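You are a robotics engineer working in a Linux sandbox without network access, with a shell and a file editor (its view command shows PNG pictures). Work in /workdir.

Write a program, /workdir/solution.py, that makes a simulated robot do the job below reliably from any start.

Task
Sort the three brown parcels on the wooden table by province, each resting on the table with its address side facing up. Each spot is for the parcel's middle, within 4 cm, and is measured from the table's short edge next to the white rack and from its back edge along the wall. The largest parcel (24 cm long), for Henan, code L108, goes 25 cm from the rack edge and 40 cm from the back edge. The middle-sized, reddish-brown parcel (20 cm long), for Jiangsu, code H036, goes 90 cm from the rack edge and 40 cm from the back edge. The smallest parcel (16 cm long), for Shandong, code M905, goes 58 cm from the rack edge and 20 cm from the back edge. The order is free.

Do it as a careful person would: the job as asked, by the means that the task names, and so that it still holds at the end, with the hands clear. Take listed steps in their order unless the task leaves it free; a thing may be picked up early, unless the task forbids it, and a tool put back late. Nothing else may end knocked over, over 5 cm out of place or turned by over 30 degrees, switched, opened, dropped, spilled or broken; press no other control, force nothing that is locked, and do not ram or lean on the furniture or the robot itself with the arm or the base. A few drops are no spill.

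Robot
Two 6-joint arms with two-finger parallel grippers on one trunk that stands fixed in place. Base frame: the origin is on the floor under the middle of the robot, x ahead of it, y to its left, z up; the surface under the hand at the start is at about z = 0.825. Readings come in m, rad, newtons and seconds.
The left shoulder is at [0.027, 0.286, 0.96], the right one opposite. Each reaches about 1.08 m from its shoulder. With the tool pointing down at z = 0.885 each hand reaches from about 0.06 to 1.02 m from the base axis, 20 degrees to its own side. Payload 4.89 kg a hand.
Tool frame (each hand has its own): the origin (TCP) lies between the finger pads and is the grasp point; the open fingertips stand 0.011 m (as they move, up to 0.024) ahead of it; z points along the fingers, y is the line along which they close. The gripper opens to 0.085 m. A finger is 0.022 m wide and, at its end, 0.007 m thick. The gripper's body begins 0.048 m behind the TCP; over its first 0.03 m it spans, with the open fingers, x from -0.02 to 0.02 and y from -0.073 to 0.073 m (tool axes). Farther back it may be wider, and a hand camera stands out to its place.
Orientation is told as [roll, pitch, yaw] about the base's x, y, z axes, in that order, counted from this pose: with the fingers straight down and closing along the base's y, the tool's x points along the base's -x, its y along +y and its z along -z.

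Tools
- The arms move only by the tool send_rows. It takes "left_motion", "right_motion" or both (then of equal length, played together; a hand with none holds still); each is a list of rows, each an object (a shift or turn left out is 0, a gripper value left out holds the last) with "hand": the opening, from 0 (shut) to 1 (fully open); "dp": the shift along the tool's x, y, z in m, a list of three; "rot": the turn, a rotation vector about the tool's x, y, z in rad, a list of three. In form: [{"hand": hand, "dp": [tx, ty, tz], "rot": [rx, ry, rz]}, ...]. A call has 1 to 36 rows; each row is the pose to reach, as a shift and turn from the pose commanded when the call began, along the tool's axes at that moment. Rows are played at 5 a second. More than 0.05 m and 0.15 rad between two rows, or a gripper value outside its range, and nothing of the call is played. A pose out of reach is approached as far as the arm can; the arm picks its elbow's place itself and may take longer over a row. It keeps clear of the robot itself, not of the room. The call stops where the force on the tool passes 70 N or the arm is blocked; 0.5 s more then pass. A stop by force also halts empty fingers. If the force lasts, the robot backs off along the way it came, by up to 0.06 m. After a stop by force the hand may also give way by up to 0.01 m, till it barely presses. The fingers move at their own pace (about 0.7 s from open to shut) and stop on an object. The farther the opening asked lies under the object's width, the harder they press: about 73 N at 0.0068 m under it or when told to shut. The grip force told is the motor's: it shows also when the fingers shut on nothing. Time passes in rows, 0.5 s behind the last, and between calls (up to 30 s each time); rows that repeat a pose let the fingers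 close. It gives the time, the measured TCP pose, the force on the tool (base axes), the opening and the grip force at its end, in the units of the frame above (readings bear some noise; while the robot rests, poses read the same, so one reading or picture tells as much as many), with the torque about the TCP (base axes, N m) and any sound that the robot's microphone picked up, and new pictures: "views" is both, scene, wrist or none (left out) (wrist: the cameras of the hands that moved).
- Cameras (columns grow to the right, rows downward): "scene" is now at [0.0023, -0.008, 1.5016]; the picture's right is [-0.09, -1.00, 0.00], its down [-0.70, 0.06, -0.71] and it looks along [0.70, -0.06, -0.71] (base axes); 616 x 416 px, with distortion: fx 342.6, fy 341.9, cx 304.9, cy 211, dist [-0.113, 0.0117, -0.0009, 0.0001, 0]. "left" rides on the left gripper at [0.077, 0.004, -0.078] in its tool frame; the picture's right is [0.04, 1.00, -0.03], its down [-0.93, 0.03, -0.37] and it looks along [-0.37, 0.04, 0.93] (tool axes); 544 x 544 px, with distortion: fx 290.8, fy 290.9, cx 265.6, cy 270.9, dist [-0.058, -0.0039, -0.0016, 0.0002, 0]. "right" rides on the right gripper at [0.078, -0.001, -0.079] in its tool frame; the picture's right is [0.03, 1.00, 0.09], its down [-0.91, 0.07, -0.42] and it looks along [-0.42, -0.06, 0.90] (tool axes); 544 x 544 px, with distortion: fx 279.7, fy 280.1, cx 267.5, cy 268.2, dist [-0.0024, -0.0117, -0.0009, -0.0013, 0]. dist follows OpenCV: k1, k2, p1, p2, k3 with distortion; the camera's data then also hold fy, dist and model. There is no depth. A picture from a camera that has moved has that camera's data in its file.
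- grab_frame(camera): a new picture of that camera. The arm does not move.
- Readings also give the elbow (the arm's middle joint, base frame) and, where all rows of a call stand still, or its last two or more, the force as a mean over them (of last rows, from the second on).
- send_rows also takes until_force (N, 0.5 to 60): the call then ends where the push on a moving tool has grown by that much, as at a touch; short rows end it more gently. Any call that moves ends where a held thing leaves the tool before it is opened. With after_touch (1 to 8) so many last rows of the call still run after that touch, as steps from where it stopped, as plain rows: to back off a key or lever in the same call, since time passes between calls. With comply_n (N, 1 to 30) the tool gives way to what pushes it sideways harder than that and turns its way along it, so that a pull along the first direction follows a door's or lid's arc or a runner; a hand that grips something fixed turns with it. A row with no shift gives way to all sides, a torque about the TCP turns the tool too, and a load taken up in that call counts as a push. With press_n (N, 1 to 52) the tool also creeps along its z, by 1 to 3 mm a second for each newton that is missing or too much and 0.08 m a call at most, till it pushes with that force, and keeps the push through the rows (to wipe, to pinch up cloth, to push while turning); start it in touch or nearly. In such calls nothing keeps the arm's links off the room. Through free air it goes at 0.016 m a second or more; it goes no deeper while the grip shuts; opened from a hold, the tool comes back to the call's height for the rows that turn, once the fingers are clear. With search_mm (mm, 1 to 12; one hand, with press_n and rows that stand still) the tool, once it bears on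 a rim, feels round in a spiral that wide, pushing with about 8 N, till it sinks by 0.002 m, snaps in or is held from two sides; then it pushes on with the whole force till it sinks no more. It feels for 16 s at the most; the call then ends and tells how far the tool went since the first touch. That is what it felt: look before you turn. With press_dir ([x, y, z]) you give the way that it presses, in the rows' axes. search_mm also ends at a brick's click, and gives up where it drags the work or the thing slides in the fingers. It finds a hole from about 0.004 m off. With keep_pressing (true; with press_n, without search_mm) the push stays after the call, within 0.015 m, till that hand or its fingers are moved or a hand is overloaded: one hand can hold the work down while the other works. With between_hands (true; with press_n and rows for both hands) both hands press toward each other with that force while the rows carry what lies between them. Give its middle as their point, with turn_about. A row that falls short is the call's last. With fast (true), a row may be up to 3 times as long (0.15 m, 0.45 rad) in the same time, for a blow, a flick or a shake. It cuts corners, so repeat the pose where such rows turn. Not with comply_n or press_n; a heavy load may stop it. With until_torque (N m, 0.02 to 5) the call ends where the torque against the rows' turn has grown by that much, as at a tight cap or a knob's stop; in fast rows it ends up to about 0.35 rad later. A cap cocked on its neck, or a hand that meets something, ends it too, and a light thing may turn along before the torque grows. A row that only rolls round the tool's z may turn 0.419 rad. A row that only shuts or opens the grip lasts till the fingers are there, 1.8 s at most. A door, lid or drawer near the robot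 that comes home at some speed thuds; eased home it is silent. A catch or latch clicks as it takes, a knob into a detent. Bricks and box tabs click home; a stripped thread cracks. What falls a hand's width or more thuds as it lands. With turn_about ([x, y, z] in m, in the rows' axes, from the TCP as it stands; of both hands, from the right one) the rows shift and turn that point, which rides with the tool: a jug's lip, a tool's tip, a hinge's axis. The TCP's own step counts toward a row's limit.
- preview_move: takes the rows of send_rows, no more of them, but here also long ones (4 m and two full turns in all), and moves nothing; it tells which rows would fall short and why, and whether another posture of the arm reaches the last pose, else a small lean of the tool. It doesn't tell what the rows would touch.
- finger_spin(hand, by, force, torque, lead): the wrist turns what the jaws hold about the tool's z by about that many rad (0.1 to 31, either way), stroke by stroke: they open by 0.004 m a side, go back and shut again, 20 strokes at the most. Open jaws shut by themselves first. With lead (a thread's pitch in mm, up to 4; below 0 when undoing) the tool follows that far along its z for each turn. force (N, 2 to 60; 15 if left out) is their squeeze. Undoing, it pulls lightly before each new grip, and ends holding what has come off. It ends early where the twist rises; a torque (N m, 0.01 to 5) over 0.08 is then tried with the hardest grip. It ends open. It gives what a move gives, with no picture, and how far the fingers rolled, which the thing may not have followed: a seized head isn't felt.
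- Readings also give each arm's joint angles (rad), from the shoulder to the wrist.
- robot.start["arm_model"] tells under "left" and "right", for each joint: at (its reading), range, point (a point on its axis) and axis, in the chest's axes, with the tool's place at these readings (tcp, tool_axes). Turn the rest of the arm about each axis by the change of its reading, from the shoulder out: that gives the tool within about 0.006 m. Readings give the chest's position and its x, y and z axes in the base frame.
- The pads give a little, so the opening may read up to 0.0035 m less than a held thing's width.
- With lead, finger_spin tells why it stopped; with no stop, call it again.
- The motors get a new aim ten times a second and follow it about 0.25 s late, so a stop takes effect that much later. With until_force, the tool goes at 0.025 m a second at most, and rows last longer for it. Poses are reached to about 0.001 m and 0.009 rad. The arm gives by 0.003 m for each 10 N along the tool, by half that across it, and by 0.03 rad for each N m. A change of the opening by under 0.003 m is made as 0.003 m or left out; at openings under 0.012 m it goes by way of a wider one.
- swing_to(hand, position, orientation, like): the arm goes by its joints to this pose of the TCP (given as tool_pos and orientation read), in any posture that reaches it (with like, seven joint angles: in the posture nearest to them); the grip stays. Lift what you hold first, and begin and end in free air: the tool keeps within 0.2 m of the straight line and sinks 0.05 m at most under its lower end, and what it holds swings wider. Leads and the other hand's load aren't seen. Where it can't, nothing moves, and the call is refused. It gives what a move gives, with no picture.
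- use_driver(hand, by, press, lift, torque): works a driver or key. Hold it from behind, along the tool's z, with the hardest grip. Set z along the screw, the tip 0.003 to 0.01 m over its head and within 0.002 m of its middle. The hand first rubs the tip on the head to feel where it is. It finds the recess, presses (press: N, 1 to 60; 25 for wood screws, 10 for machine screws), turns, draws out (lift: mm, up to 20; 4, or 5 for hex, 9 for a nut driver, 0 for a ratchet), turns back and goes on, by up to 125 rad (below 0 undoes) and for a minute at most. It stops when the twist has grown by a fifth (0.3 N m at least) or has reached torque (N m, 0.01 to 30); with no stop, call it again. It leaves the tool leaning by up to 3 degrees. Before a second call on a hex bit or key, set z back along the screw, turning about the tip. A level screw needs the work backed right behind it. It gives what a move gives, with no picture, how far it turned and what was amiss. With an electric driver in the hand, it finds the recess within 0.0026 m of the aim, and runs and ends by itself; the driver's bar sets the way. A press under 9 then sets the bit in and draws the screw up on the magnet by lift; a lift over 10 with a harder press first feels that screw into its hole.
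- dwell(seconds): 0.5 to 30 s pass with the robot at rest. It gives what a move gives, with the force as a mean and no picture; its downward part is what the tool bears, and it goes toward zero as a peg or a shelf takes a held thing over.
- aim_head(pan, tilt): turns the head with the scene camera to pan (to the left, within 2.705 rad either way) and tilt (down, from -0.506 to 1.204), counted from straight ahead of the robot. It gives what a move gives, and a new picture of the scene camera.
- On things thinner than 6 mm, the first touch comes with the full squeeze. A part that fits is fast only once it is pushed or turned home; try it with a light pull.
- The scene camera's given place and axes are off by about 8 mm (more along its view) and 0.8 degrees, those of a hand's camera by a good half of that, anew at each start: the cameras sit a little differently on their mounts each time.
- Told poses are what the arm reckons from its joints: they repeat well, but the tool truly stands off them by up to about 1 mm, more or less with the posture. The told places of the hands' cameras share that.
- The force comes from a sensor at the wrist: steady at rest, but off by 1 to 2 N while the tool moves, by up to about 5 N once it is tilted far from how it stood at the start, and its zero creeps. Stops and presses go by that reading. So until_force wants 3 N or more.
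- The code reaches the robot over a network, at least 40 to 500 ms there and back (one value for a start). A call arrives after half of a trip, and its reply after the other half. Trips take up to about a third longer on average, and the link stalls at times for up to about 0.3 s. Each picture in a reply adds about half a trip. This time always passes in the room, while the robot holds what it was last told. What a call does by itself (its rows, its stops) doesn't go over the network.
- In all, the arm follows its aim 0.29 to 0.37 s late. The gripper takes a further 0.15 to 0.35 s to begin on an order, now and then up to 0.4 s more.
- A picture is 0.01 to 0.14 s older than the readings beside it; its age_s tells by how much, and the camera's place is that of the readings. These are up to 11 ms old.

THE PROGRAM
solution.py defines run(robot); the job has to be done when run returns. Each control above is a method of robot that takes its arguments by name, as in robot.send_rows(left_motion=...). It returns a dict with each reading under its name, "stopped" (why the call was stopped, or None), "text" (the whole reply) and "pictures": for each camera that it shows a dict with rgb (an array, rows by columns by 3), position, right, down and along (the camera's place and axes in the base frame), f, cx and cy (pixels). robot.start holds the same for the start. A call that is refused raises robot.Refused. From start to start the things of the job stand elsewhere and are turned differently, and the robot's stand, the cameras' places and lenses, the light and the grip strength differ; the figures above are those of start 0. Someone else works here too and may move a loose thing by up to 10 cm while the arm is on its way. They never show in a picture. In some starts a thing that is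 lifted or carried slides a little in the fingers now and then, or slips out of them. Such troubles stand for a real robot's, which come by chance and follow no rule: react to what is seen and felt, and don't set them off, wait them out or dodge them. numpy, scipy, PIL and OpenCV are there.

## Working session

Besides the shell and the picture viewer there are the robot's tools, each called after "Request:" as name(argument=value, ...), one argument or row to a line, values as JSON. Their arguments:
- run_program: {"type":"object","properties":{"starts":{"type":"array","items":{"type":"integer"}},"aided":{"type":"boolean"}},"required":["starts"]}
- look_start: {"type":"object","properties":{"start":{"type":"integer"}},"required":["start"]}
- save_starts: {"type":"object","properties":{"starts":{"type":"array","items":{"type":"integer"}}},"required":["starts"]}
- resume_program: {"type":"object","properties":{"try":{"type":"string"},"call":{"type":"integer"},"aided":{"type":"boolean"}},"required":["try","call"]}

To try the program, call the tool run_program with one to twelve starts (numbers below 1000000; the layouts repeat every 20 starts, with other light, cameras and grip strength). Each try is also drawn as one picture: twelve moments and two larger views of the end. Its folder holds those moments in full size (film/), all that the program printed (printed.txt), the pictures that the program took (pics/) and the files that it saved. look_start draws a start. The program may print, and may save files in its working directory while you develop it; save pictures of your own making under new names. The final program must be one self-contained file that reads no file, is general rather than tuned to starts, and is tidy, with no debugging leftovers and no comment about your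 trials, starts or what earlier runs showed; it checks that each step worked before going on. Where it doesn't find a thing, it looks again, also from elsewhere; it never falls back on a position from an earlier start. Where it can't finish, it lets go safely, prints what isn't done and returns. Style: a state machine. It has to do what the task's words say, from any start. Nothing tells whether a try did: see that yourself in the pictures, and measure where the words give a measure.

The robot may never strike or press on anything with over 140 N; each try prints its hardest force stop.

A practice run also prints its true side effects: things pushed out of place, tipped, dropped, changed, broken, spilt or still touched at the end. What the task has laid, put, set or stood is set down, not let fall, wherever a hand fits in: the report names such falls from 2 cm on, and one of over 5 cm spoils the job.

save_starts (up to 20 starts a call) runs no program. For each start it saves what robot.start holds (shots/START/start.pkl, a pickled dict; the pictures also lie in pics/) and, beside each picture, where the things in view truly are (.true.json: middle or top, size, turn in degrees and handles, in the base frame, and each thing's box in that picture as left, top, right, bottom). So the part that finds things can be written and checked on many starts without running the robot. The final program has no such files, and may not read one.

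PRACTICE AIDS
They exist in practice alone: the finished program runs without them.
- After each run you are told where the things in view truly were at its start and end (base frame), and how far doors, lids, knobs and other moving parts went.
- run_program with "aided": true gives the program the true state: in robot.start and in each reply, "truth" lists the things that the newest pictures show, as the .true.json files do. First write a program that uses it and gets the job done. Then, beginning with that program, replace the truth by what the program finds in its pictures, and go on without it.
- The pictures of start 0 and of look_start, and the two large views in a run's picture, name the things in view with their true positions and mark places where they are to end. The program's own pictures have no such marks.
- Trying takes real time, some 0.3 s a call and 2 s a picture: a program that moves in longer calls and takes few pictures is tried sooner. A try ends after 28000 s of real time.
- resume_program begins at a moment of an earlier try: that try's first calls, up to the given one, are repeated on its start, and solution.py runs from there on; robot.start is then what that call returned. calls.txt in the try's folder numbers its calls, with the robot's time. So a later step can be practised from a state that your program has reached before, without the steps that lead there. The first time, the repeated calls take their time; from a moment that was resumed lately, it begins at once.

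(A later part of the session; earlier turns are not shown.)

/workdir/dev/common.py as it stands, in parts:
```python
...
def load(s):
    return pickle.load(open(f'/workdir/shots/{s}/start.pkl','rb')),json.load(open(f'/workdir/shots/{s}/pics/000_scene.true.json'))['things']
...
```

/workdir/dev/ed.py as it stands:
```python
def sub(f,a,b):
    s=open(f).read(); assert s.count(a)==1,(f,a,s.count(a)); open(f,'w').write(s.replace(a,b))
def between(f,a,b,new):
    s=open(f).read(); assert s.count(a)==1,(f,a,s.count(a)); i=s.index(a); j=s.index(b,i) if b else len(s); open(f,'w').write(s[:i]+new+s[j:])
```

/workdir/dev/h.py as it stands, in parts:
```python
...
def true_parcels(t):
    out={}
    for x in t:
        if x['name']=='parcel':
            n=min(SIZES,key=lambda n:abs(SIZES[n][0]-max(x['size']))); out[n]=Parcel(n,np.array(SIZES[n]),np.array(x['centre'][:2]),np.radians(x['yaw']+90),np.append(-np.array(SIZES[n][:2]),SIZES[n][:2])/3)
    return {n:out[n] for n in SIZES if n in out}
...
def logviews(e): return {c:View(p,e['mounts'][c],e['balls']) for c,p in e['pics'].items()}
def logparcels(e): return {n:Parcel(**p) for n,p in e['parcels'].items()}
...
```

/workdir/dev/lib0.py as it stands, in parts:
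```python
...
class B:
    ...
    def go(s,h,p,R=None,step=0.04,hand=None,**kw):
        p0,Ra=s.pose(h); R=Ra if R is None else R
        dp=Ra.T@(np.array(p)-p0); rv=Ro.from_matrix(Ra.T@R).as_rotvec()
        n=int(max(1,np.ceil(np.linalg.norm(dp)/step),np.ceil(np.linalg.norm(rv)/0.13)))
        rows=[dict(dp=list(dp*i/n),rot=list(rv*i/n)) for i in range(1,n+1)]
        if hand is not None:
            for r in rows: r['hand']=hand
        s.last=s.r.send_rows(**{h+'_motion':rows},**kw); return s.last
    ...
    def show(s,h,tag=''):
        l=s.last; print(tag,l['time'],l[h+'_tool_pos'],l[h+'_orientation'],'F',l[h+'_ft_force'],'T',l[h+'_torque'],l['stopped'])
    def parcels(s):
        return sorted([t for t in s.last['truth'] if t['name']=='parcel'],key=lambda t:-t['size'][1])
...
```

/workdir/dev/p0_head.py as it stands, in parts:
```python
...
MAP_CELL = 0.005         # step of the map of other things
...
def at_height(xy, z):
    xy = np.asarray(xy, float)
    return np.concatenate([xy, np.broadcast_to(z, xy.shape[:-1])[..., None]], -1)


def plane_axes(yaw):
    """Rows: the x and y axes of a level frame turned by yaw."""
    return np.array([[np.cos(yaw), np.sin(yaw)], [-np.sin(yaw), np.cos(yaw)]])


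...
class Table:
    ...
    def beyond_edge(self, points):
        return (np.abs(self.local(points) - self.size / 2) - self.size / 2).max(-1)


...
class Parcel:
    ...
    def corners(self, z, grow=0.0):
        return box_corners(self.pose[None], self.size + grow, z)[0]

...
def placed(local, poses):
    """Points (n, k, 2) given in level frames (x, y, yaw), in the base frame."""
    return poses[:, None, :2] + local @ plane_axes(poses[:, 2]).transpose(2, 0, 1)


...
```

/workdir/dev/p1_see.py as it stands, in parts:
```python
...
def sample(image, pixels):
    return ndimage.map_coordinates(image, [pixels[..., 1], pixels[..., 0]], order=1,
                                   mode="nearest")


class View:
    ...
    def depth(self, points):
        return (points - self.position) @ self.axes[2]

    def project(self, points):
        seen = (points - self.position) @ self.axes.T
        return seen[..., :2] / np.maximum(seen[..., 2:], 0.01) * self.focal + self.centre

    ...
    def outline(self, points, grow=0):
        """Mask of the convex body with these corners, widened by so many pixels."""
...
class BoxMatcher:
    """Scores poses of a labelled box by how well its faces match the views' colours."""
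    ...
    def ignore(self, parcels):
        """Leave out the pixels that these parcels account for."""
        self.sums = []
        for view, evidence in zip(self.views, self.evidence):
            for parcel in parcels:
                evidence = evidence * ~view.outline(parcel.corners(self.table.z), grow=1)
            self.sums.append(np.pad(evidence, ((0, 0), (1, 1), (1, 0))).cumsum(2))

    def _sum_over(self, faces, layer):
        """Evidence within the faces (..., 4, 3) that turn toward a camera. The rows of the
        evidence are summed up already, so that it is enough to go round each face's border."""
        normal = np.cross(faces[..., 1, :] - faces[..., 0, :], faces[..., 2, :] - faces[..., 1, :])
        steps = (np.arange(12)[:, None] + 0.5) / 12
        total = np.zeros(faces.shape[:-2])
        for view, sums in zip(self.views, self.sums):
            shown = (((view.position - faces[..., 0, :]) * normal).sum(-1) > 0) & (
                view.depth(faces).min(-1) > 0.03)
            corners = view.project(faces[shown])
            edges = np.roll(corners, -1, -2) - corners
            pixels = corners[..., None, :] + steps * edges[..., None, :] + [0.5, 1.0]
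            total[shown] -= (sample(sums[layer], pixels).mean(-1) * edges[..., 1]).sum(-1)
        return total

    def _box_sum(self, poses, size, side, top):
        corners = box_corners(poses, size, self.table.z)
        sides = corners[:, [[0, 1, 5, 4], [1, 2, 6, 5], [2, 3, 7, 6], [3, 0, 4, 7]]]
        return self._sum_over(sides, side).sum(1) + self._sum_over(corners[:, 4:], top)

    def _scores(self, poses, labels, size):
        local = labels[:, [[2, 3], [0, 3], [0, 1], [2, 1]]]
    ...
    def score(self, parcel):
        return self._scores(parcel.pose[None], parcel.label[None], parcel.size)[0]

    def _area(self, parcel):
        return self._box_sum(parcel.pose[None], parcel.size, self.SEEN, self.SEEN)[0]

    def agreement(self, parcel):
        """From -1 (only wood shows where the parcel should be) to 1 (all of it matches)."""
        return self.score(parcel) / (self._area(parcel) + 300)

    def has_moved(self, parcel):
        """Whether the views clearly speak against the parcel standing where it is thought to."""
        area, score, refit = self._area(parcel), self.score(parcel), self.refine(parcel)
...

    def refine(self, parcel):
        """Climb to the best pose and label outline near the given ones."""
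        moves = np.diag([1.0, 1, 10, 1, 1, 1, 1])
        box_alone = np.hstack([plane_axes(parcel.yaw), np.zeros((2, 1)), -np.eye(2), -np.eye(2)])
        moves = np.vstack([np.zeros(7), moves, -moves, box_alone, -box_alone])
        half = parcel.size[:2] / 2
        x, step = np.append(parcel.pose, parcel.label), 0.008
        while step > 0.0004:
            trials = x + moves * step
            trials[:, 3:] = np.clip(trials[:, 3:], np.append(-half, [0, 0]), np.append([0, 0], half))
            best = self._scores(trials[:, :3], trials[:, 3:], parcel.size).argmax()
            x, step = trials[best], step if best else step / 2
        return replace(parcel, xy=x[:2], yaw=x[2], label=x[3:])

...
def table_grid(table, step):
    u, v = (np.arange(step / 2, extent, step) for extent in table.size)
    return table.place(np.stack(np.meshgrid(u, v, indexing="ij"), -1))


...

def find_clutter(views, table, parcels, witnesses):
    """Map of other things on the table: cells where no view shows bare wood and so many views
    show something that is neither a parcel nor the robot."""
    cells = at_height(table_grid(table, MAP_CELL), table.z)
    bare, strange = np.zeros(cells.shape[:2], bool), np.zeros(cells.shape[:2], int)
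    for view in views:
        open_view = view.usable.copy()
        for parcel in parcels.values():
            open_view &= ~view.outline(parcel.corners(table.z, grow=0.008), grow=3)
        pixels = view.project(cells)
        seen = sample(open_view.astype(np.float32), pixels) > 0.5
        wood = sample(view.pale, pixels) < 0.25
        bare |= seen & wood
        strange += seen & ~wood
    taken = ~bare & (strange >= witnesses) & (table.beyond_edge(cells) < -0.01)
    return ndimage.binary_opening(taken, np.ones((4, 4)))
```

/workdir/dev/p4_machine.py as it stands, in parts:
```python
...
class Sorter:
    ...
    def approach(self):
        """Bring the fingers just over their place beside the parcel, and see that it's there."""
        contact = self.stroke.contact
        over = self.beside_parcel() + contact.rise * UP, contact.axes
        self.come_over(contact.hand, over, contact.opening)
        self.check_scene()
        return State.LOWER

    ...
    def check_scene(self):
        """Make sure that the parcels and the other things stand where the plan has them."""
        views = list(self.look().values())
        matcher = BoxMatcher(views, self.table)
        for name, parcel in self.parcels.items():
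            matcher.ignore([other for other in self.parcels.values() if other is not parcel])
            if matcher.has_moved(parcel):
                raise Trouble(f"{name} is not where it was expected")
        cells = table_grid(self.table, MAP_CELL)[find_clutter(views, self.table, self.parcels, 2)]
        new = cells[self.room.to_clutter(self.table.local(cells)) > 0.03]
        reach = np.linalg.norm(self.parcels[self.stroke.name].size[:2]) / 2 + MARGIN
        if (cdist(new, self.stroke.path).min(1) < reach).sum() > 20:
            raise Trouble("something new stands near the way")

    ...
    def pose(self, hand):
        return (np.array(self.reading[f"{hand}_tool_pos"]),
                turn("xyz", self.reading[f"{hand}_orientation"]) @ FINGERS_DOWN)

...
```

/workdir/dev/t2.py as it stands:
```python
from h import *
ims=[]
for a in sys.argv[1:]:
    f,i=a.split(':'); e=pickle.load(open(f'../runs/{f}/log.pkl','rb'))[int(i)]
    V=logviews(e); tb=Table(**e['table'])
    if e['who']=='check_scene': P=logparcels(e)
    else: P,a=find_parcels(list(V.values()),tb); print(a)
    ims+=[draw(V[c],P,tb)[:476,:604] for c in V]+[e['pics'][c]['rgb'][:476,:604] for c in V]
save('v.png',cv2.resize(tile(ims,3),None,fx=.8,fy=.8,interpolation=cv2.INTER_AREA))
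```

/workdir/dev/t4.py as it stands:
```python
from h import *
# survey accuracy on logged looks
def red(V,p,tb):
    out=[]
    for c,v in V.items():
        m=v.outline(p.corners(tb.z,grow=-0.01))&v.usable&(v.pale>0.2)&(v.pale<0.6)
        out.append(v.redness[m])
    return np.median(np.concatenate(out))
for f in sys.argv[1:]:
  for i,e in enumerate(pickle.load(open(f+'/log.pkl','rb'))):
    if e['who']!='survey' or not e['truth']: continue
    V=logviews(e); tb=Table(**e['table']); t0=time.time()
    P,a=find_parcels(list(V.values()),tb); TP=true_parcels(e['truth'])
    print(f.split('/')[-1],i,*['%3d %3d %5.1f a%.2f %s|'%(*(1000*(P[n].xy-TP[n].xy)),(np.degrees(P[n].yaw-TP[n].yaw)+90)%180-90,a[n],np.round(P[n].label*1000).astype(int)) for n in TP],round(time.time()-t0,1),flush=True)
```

View /workdir/dev/v.png

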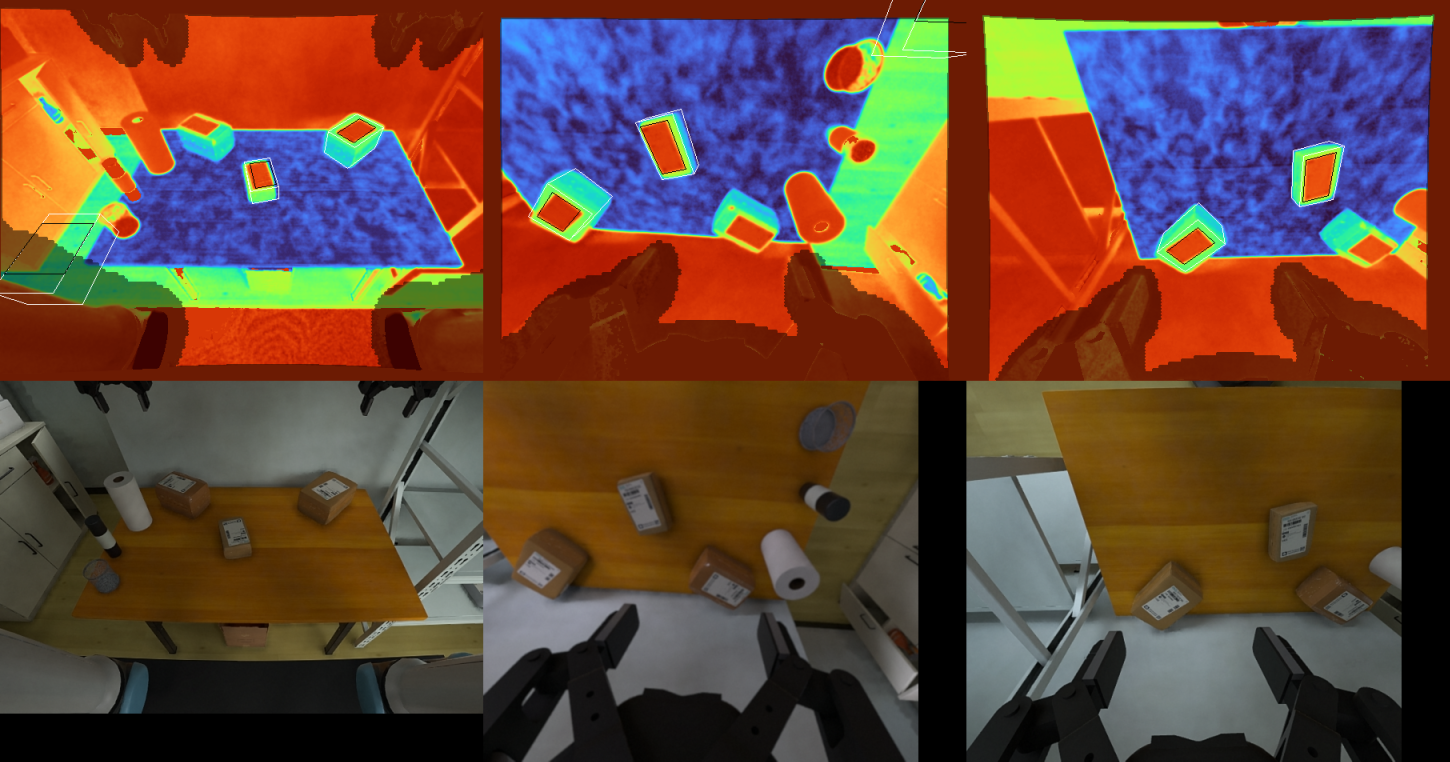

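```bash
cd /workdir/dev; python3 - <<'E'
from ed import *
f='p1_see.py'
between(f,'    def _sum_over(','    def _box_sum','''    def _sum_over(self, faces, layer):
        """Evidence within the faces (..., 4, 3) that turn toward a camera. The evidence is summed
        up along its rows already, so it is enough to find where rows enter and leave a face."""
        normal = np.cross(faces[..., 1, :] - faces[..., 0, :], faces[..., 2, :] - faces[..., 1, :])
        parts = (np.arange(32) + 0.5) / 32
        total = np.zeros(faces.shape[:-2])
        for view, sums in zip(self.views, self.sums):
            shown = (((view.position - faces[..., 0, :]) * normal).sum(-1) > 0) & (
                view.depth(faces).min(-1) > 0.03)
            x, y = view.project(faces[shown]).T[..., None]
            first, last = np.clip([y.min(0), y.max(0)], 0, view.shape[0] - 1)
            rows = first + parts * (last - first)
            along = (rows - y) / (np.roll(y, 1, 0) - y + 1e-9)
            cuts, on_border = x + along * (np.roll(x, 1, 0) - x), np.abs(along - 0.5) <= 0.5
            left, right = (sample(sums[layer], np.stack([column + 0.5, rows], -1)) for column in (
                cuts.min(0, where=on_border, initial=view.shape[1]),
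                cuts.max(0, where=on_border, initial=-1)))
            total[shown] += ((right - left) * (last - first)).mean(1)
        return total

''')
sub(f,'np.pad(evidence, ((0, 0), (1, 1), (1, 0)))','np.pad(evidence, ((0, 0), (0, 0), (1, 0)))')
between(f,'    def _area(self','    def refine(','''    def agreement(self, parcel):
        """From -1 (only wood shows where the parcel should be) to 1 (all of it matches)."""
        area = self._box_sum(parcel.pose[None], parcel.size, self.SEEN, self.SEEN)[0]
        return self.score(parcel) / (area + 300)

''')
between(f,'def find_clutter(',None,'''def colours_at(points, view, parcels, z):
    """How pale a view is at these points; nan where it misses them or a parcel may hide them."""
    open_view = view.usable.copy()
    for parcel in parcels:
        open_view &= ~view.outline(parcel.corners(z, grow=0.008), grow=3)
    pixels = view.project(points)
    seen = (sample(open_view.astype(np.float32), pixels) > 0.5) & (view.depth(points) > 0.03)
    return np.where(seen, sample(view.pale, pixels), np.nan)


def has_moved(parcel, others, views, z):
    """Whether some view shows brown where the inner part of the parcel's label should be."""
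    inner = np.linspace(parcel.label[:2] + 0.02, parcel.label[2:] - 0.02, 15)
    grid = np.stack(np.meshgrid(*inner.T), -1).reshape(1, -1, 2)
    points = at_height(placed(grid, parcel.pose[None]), z + parcel.size[2])
    for view in views:
        in_front = [other for other in others if np.linalg.norm(other.xy - view.position[:2])
                    < np.linalg.norm(parcel.xy - view.position[:2])]
        if (colours_at(points, view, in_front, z) < 0.55).mean() > 0.1:
            return parcel.label_is_up
    return False


def find_clutter(views, table, parcels, witnesses):
    """Map of other things on the table: cells where no view shows bare wood and so many views
    show something that is neither a parcel nor the robot."""
    cells = at_height(table_grid(table, MAP_CELL), table.z)
    pale = np.array([colours_at(cells, view, parcels.values(), table.z) for view in views])
    taken = ~(pale < 0.25).any(0) & ((pale >= 0.25).sum(0) >= witnesses)
    return ndimage.binary_opening(taken & (table.beyond_edge(cells) < -0.01), np.ones((4, 4)))


''')
f='p4_machine.py'
sub(f,'''        matcher = BoxMatcher(views, self.table)
        for name, parcel in self.parcels.items():
            matcher.ignore([other for other in self.parcels.values() if other is not parcel])
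            if matcher.has_moved(parcel):
''','''        for name, parcel in self.parcels.items():
            others = [other for other in self.parcels.values() if other is not parcel]
            if has_moved(parcel, others, views, self.table.z):
''')
E
cat > t6.py <<'E'
from h import *
# check_scene statistics
rng=np.random.default_rng(0); det={d:[] for d in(.02,.03,.05,.08)}; N=0
for f in sys.argv[1:]:
  for i,e in enumerate(pickle.load(open(f+'/log.pkl','rb'))):
    if e['who']!='check_scene': continue
    V=logviews(e); tb=Table(**e['table']); P=logparcels(e); TP=true_parcels(e['truth'] or []); N+=1
    for n,p in P.items():
        O=[o for o in P.values() if o is not p]
        al=[c for c in V if has_moved(p,O,[V[c]],tb.z)]
        if al: print(f[-8:],i,n[0],e['stroke']['name'][0],e['stroke']['hand'],'true err',n in TP and (np.round(1000*(p.xy-TP[n].xy)),round((np.degrees(p.yaw-TP[n].yaw)+90)%180-90)),al,flush=True)
        if n==e['stroke']['name']:
            for d in det:
                a=rng.uniform(0,7); det[d].append(has_moved(replace(p,xy=p.xy+d*plane_axes(a)[0]),O,list(V.values()),tb.z))
print(N,{d:round(np.mean(x),2) for d,x in det.items()})
E
(python3 t6.py ../runs/011_start* ; python3 t4.py ../runs/011_start17) > a.txt & python3 t4.py ../runs/011_start6 ../runs/011_start0 > b.txt; wait; cat a.txt b.txt
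```

```text
1_start0 38 H H right true err (array([-2., -6.]), -2) ['right']
1_start0 54 S J left true err (array([-12.,  -1.]), 1) ['left']
1_start0 55 S J left true err (array([-12.,  -1.]), 1) ['left']
1_start0 56 S J left true err (array([-12.,  -1.]), 1) ['left']
1_start6 3 H S right true err (array([-565.,  990.]), 45) ['scene']
1_start6 4 H S right true err (array([-565.,  990.]), 45) ['scene']
145 {0.02: np.float64(0.08), 0.03: np.float64(0.34), 0.05: np.float64(0.81), 0.08: np.float64(0.86)}
011_start17 2  -1  -9  -4.4 a0.82 [-70 -39  84  49]|   4  -4  -0.3 a0.73 [-57 -43  91  48]|  -2  -2   1.5 a0.72 [-62 -34  70  44]| 4.9
011_start17 6  -2  -9  -5.1 a0.83 [-83 -49  71  40]|   1  -4  -0.0 a0.71 [-57 -44  92  48]|  -2  -2   1.6 a0.69 [-70 -44  62  34]| 4.9
011_start17 11  -1  -9  -4.6 a0.82 [-84 -49  70  40]|   1  -2  -0.5 a0.73 [-59 -43  91  48]|  -2  -2   1.6 a0.72 [-70 -44  61  34]| 5.0
011_start17 14  -2  -8  -4.3 a0.83 [-71 -39  83  49]|   2  -3  -0.8 a0.76 [-58 -43  93  48]|  -1  -3   1.7 a0.74 [-61 -35  70  44]| 5.0
011_start17 19  -2  -8  -4.2 a0.83 [-83 -50  72  38]|   1  -3  -0.6 a0.78 [-58 -44  93  48]|   0  -4   1.2 a0.75 [-62 -34  70  44]| 5.0
011_start17 24  -2 -10  -4.6 a0.82 [-71 -40  84  48]|   2  -3  -0.6 a0.75 [-58 -43  93  48]|   0  -5   1.3 a0.76 [-63 -36  70  42]| 5.1
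011_start17 28  -1  -9  -5.6 a0.78 [-71 -44  85  49]|   0  -3  -0.9 a0.65 [-61 -42  90  50]|   0  -3   0.8 a0.71 [-63 -33  69  42]| 5.2
011_start17 32  -1 -10  -6.7 a0.80 [-69 -43  87  49]|   0  -3  -0.5 a0.66 [-61 -42  91  49]|   0  -3   1.2 a0.71 [-69 -41  63  33]| 5.0
011_start17 37  -1  -4  -2.5 a0.69 [-84 -54  70  38]|   0  -3  -0.3 a0.64 [-61 -42  90  49]|   0  -4   1.6 a0.70 [-63 -34  69  41]| 4.9
011_start6 2   0  -2  -2.9 a0.82 [-67 -36  87  55]|   0  -5   0.2 a0.70 [-56 -42  91  47]|   1  -4   2.1 a0.74 [-71 -44  59  34]| 5.2
011_start6 5  -1  -3  -2.2 a0.80 [-67 -37  86  54]|   0  -4  -0.1 a0.68 [-57 -42 102  47]|   0  -5   1.4 a0.69 [-61 -34  70  44]| 4.9
011_start6 9  -1  -3  -3.0 a0.86 [-67 -37  86  53]|   0  -7   0.1 a0.74 [-55 -41  90  48]|   1  -4   1.7 a0.75 [-58 -34  71  44]| 4.9
011_start6 13  -1  -2  -3.2 a0.85 [-66 -37  86  53]|   0  -6  -0.1 a0.74 [-55 -41  90  48]|   1  -3   2.0 a0.76 [-72 -44  58  34]| 5.2
011_start6 17  -1  -2  -2.8 a0.85 [-66 -37  86  53]|   1  -3  -0.3 a0.79 [-58 -42  89  48]|   1  -3   2.0 a0.74 [-72 -43  58  35]| 5.0
011_start6 22  -2  -2  -3.0 a0.86 [-67 -38  86  53]|   5  -3  -0.6 a0.72 [-62 -42  87  47]|   1  -3   2.0 a0.76 [-72 -44  58  34]| 5.1
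011_start6 27  -1  -2  -3.1 a0.85 [-66 -37  86  53]|   5  -3  -0.7 a0.71 [-62 -42  87  47]|   0  -6   1.8 a0.76 [-70 -43  60  36]| 4.8
011_start6 31   0  -3  -3.0 a0.85 [-68 -37  87  54]|   3  -6  -0.5 a0.76 [-56 -40  90  46]|   0  -6   1.5 a0.74 [-70 -44  61  35]| 4.7
011_start6 35  -1  -3  -3.8 a0.82 [-68 -38  86  54]|   3  -6  -0.7 a0.76 [-56 -40  90  46]|   0  -6   1.4 a0.73 [-70 -44  61  35]| 4.8
011_start6 36  -1  -4  -2.6 a0.82 [-67 -38  87  54]|   3  -7  -0.9 a0.73 [-55 -39  92  50]|  -1  -5   0.8 a0.70 [-70 -45  61  34]| 4.8
011_start6 40  -1  -3  -2.4 a0.81 [-68 -38  85  54]|   3  -7  -0.9 a0.73 [-55 -39  91  50]|   0  -5   0.5 a0.70 [-71 -44  61  34]| 4.8
011_start6 45   0  -2  -2.3 a0.82 [-65 -36  86  54]|   5  -3  -0.5 a0.72 [-62 -42  87  47]|   0  -6   2.0 a0.76 [-71 -43  59  36]| 4.4
011_start0 2  -7  -1  -2.0 a0.82 [-74 -49  72  40]|  -8   0   0.3 a0.68 [-94 -47  56  42]| -10  -1   2.9 a0.72 [-67 -44  59  34]| 5.2
011_start0 5  -8  -3  -1.8 a0.74 [-70 -49  76  40]|  -7   0  -0.6 a0.66 [-93 -46  56  41]| -10   0   2.5 a0.72 [-67 -44  60  33]| 5.1
011_start0 8  -7  -2  -2.8 a0.78 [-76 -48  72  39]|  -8   1  -0.0 a0.65 [-95 -49  56  43]|  -7  -2   3.3 a0.69 [-57 -34  69  42]| 5.2
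011_start0 13  -6  -2  -2.4 a0.78 [-76 -48  73  39]|  -8   1   0.1 a0.67 [-95 -48  56  43]| -11  -2   2.3 a0.73 [-68 -43  60  34]| 5.0
011_start0 17  -7  -1  -4.6 a0.81 [-78 -50  72  39]|  -8   1   0.6 a0.69 [-94 -48  55  42]| -10   0   2.1 a0.73 [-70 -44  59  33]| 4.8
011_start0 21 -11  -2  -5.0 a0.75 [-73 -53  77  37]|  -6   0  -0.4 a0.68 [-94 -45  55  42]| -11   0   1.9 a0.73 [-70 -44  59  34]| 5.1
011_start0 25  -5   0  -5.0 a0.75 [-80 -51  70  38]|  -8   1   0.0 a0.66 [-95 -48  56  43]| -11  -2   2.6 a0.70 [-68 -44  60  34]| 4.7
011_start0 29  -6   0  -2.3 a0.75 [-78 -51  71  39]|  -7   1  -0.1 a0.66 [-96 -48  56  43]| -11  -2   2.8 a0.71 [-69 -44  60  34]| 5.0
011_start0 31  -6   0  -2.2 a0.82 [-76 -51  71  40]|  -8   0   0.4 a0.69 [-93 -48  56  42]| -11   0   2.4 a0.73 [-70 -44  59  34]| 5.5
011_start0 35  -8   0  -2.6 a0.73 [-74 -52  73  39]|  -8   1  -0.9 a0.68 [-93 -47  56  41]| -11   0   2.0 a0.73 [-70 -44  59  34]| 5.1
011_start0 40  -5   2  -5.6 a0.74 [-81 -54  70  35]|  -8   1  -0.2 a0.65 [-95 -48  56  43]| -10  -2   2.5 a0.70 [-68 -44  60  34]| 4.6
011_start0 44  -4   1  -3.8 a0.75 [-82 -53  67  36]|  -8   1  -0.0 a0.65 [-95 -48  56  43]| -11  -2   2.5 a0.71 [-60 -34  68  44]| 4.8
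011_start0 48  -5   1  -5.3 a0.74 [-81 -53  69  36]|  -8   1  -0.2 a0.65 [-95 -48  56  42]| -10  -2   2.7 a0.70 [-69 -44  60  34]| 5.0
011_start0 53  -3  -1  -5.6 a0.67 [-80 -49  70  40]| -10   1   0.4 a0.72 [-93 -48  58  42]| -10   0   2.5 a0.74 [-71 -44  59  34]| 5.4
011_start0 57  -2  -1  -5.7 a0.68 [-81 -48  70  41]| -10   1  -0.3 a0.68 [-93 -48  57  43]| -10   0   2.2 a0.75 [-70 -44  59  34]| 4.9
011_start0 61  -2  -1  -5.6 a0.67 [-81 -48  70  41]| -11   0  -0.0 a0.70 [-93 -48  59  43]| -11   0   2.7 a0.74 [-70 -44  59  34]| 5.0
011_start0 63  -6  -2  -6.2 a0.65 [-78 -50  71  39]|  -7   1   0.2 a0.71 [-94 -46  55  42]| -10   0   1.9 a0.74 [-71 -44  58  34]| 5.1
011_start0 65  -6   1  -5.9 a0.74 [-81 -54  70  35]|  -9   0  -0.2 a0.68 [-94 -48  57  43]| -10  -2   2.8 a0.75 [-69 -43  60  34]| 5.0
011_start0 67  -3  -1  -6.3 a0.67 [-80 -49  70  41]| -10   0  -0.1 a0.70 [-93 -48  58  44]| -11   0   2.1 a0.74 [-70 -44  59  34]| 5.2
011_start0 69  -7  -1  -6.0 a0.64 [-78 -51  71  38]|  -7   1   0.1 a0.71 [-94 -46  55  42]| -10   0   2.0 a0.74 [-58 -34  71  44]| 5.1
011_start0 73  -7  -1  -5.5 a0.65 [-78 -51  71  38]|  -7   1   0.2 a0.71 [-94 -46  55  42]| -11   0   1.9 a0.74 [-69 -43  60  34]| 4.8
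```

```bash
cd /workdir/dev; python3 t2.py 011_start0:38 011_start0:55
```

```text
(no output)
```

View /workdir/dev/v.png

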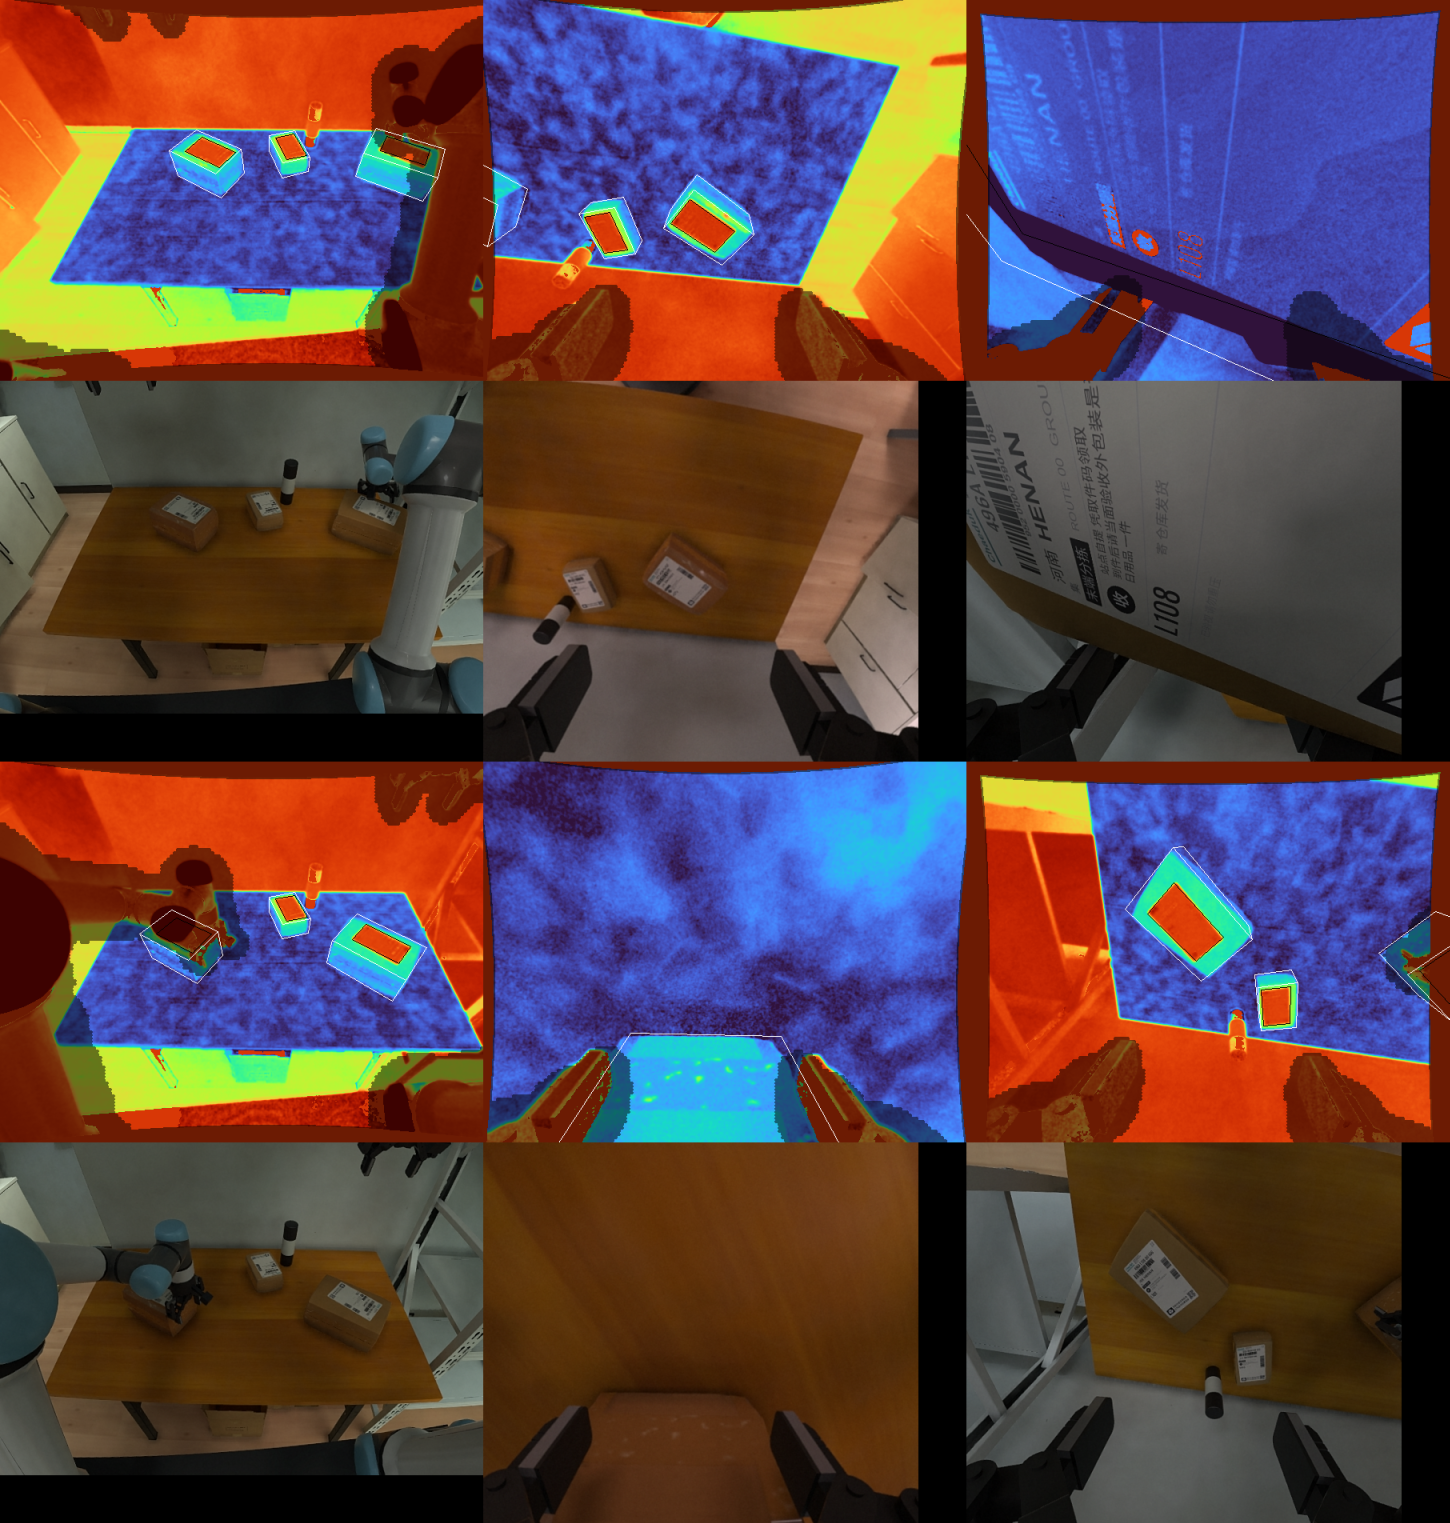

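```bash
cd /workdir; awk '$2>304 && $2<366' runs/011_start17/calls.txt; awk '$2>662 && $2<711' runs/011_start0/calls.txt; cd dev; python3 - <<'E'
from h import *
for f,i in(('011_start17',26),('011_start0',55)):
    e=pickle.load(open(f'../runs/{f}/log.pkl','rb'))[i]; print(e['time'],e['stroke'], e['parcels'][e['stroke']['name']])
E
```

```text
121 305.8 s send_rows
122 306.3 s grab_frame
123 306.9 s grab_frame
124 307.6 s grab_frame
125 317.1 s send_rows
126 319.0 s send_rows
127 319.4 s grab_frame
128 320.1 s grab_frame
129 320.8 s grab_frame
130 325.4 s send_rows
131 325.9 s grab_frame
132 326.5 s grab_frame
133 327.2 s grab_frame
134 330.0 s send_rows
135 330.5 s grab_frame
136 331.2 s grab_frame
137 331.8 s grab_frame
138 334.5 s send_rows
139 338.9 s send_rows
140 341.7 s send_rows
141 350.0 s send_rows
142 358.2 s send_rows
143 365.1 s send_rows
144 365.6 s grab_frame
257 663.3 s send_rows
258 663.5 s grab_frame
259 663.8 s grab_frame
260 664.1 s grab_frame
261 676.4 s send_rows
262 677.8 s send_rows
263 678.0 s grab_frame
264 678.3 s grab_frame
265 678.6 s grab_frame
266 682.4 s send_rows
267 682.6 s grab_frame
268 682.9 s grab_frame
269 683.2 s grab_frame
270 685.5 s send_rows
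271 685.8 s grab_frame
272 686.0 s grab_frame
273 686.3 s grab_frame
274 692.1 s send_rows
275 692.3 s grab_frame
276 692.5 s grab_frame
277 692.9 s grab_frame
278 695.2 s send_rows
279 698.9 s send_rows
280 704.7 s send_rows
281 708.0 s send_rows
282 710.0 s send_rows
283 710.2 s grab_frame
284 710.5 s grab_frame
285 710.8 s grab_frame
325.4 {'name': 'Henan L108', 'path': array([[ 0.84964283, -0.41152866],
       [ 0.84053245, -0.40740545],
       [ 0.83142206, -0.40328224],
       [ 0.82231167, -0.39915904],
       [ 0.81320128, -0.39503583],
       [ 0.8040909 , -0.39091262],
       [ 0.79498051, -0.38678941],
       [ 0.78587012, -0.38266621],
       [ 0.77675973, -0.378543  ],
       [ 0.76764935, -0.37441979],
       [ 0.75853896, -0.37029658],
       [ 0.74942857, -0.36617337],
       [ 0.74031818, -0.36205017],
       [ 0.7312078 , -0.35792696],
       [ 0.72209741, -0.35380375],
       [ 0.71298702, -0.34968054],
       [ 0.70387664, -0.34555734],
       [ 0.69476625, -0.34143413],
       [ 0.68565586, -0.33731092],
       [ 0.67654547, -0.33318771],
       [ 0.66743509, -0.3290645 ],
       [ 0.6583247 , -0.3249413 ],
       [ 0.64921431, -0.32081809],
       [ 0.64010392, -0.31669488]]), 'hand': 'right'} {'name': 'Henan L108', 'size': array([0.238, 0.161, 0.113]), 'xy': array([ 0.84964283, -0.41152866]), 'yaw': np.float64(-0.425), 'label': array([-0.08383333, -0.04716667,  0.07533333,  0.03966667])}
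728.9 {'name': 'Jiangsu H036', 'path': array([[0.64041803, 0.2333659 ],
       [0.64981902, 0.26355897],
       [0.65922001, 0.29375204]]), 'hand': 'left'} {'name': 'Jiangsu H036', 'size': array([0.205, 0.139, 0.12 ]), 'xy': array([0.64041803, 0.2333659 ]), 'yaw': np.float64(0.9471975511965977), 'label': array([-0.09283333, -0.04883333,  0.05833333,  0.04283333])}
```

```bash
cd /workdir && cat dev/lib0.py > solution.py && cat >> solution.py <<'E'

def run(robot):
    b=B(robot); h='right'; b.last=robot.dwell(seconds=0.5); b.show(h)
    d=np.array([-0.911,0.412,0]); p0,R=b.pose(h)
    for i in range(1,22):
        b.go(h,p0+d*0.01*i,R,step=0.005,until_force=16); l=b.last; t=b.parcels()[0]
        print(i,np.round(1000*(b.pose(h)[0]-p0-d*0.01*i),1),'F',l[h+'_ft_force'],'T',l[h+'_torque'],t['centre'],t['yaw'],t['tilt'],t['foot_top_z'],bool(l['stopped']))
        if np.linalg.norm(l[h+'_ft_force'])>25: break
E
```

```text
(no output)
```

Request:
resume_program(
  try="011_start17",
  call=137,
  aided=true,
)

```text
start 17: the program ran to its end; ended at 366 s after 22 calls; force stops 0; side effects: parcel henan is still touched; picture: runs/012_start17/film.png
truly, at the start (base frame, m): parcel middle [0.853, -0.403, 0.809], turned 69.0 degrees; wooden table top [0.668, 0.041, 0.753], turned -86.0 degrees; parcel middle [0.798, 0.191, 0.813], turned 16.0 degrees; parcel middle [0.601, -0.087, 0.79], turned 70.0 degrees; pen pot middle [0.764, 0.486, 0.802], turned 81.0 degrees
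truly, at the end (base frame, m): parcel middle [0.663, -0.313, 0.809], turned 67.0 degrees; wooden table top [0.668, 0.041, 0.753], turned -86.0 degrees; parcel middle [0.608, 0.334, 0.813], turned 14.0 degrees; parcel middle [0.814, 0.028, 0.79], turned 73.0 degrees
 333.5 [0.9744, -0.4685, 0.8517] [-0.179, -0.415, -0.424] F [-1.1, 0.5, 1.0] T [0.0, -0.09, 0.05] None
1 [ 0.3 -0.1  0.9] F [0.3, -0.3, 2.6] T [-0.14, -0.08, 0.15] [0.844, -0.398, 0.809] 67.0 0 [0.752, 0.865] False
2 [0.4 0.2 1.3] F [1.4, 0.3, 4.2] T [-0.13, 0.05, 0.08] [0.836, -0.394, 0.809] 67.0 0 [0.752, 0.865] False
3 [ 0.1 -0.4  1.1] F [2.2, -1.0, 7.1] T [0.13, 0.03, 0.03] [0.827, -0.39, 0.809] 66.0 0 [0.752, 0.865] False
4 [ 0.5 -0.7  1. ] F [1.9, -2.2, 7.1] T [0.21, -0.06, -0.01] [0.819, -0.385, 0.809] 66.0 0 [0.752, 0.865] False
5 [-0.1  0.2  0.2] F [3.1, -2.0, 9.4] T [0.25, 0.02, -0.06] [0.809, -0.38, 0.809] 66.0 0 [0.752, 0.865] False
6 [-0.   0.1  0.5] F [3.5, -1.6, 8.9] T [0.36, -0.01, -0.16] [0.799, -0.376, 0.809] 66.0 0 [0.752, 0.865] False
7 [ 0.1  0.5 -0.4] F [3.3, -1.6, 8.9] T [0.54, -0.07, -0.21] [0.79, -0.372, 0.808] 67.0 0 [0.752, 0.865] False
8 [-0.3  0.1 -0.6] F [3.7, -0.4, 8.6] T [0.32, 0.08, -0.11] [0.78, -0.368, 0.809] 67.0 0 [0.752, 0.865] False
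9 [ 0.3 -0.2 -0.3] F [3.1, -2.3, 7.4] T [0.4, -0.08, -0.08] [0.771, -0.364, 0.809] 67.0 0 [0.752, 0.865] False
10 [-0.6  0.3 -0.6] F [1.1, -2.0, 6.8] T [0.33, -0.11, -0.07] [0.762, -0.36, 0.809] 67.0 0 [0.752, 0.865] False
11 [ 0.4 -0.8 -0.2] F [2.4, -2.0, 6.9] T [0.24, 0.06, -0.01] [0.754, -0.356, 0.809] 67.0 0 [0.752, 0.865] False
12 [-0.3  0.4 -0.1] F [1.0, -1.1, 5.8] T [0.17, -0.04, -0.02] [0.744, -0.351, 0.809] 67.0 0 [0.752, 0.865] False
13 [ 0.3 -0.5 -0.3] F [2.9, -2.0, 5.9] T [0.28, -0.04, -0.03] [0.736, -0.347, 0.809] 67.0 0 [0.752, 0.865] False
14 [-0.5  0.6  0.1] F [0.6, -0.7, 5.1] T [0.12, -0.07, 0.03] [0.726, -0.342, 0.809] 67.0 0 [0.752, 0.865] False
15 [0.1 0.1 0. ] F [2.0, -1.7, 6.7] T [0.25, -0.06, -0.02] [0.717, -0.338, 0.809] 67.0 0 [0.752, 0.865] False
16 [ 0.3 -0.3  0.3] F [2.5, -1.9, 6.4] T [0.37, -0.1, -0.18] [0.709, -0.334, 0.809] 67.0 0 [0.752, 0.865] False
17 [ 0.5 -0.   0.2] F [2.8, -1.8, 7.5] T [0.2, 0.02, -0.04] [0.7, -0.33, 0.809] 67.0 0 [0.752, 0.865] False
18 [-0.1 -0.3  0.1] F [2.3, -0.6, 7.8] T [0.25, -0.02, -0.03] [0.69, -0.326, 0.809] 67.0 0 [0.752, 0.865] False
19 [-0.6 -0.1  0. ] F [2.0, -1.1, 6.9] T [0.27, -0.04, -0.06] [0.681, -0.321, 0.809] 67.0 0 [0.752, 0.865] False
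20 [-0.5  0.4  0. ] F [0.6, -0.7, 3.3] T [0.13, 0.02, -0.01] [0.671, -0.317, 0.809] 67.0 0 [0.752, 0.865] False
21 [ 0.4 -0.1 -0.3] F [2.1, -1.7, 6.1] T [0.35, -0.09, -0.16] [0.663, -0.313, 0.809] 67.0 0 [0.752, 0.865] False
```

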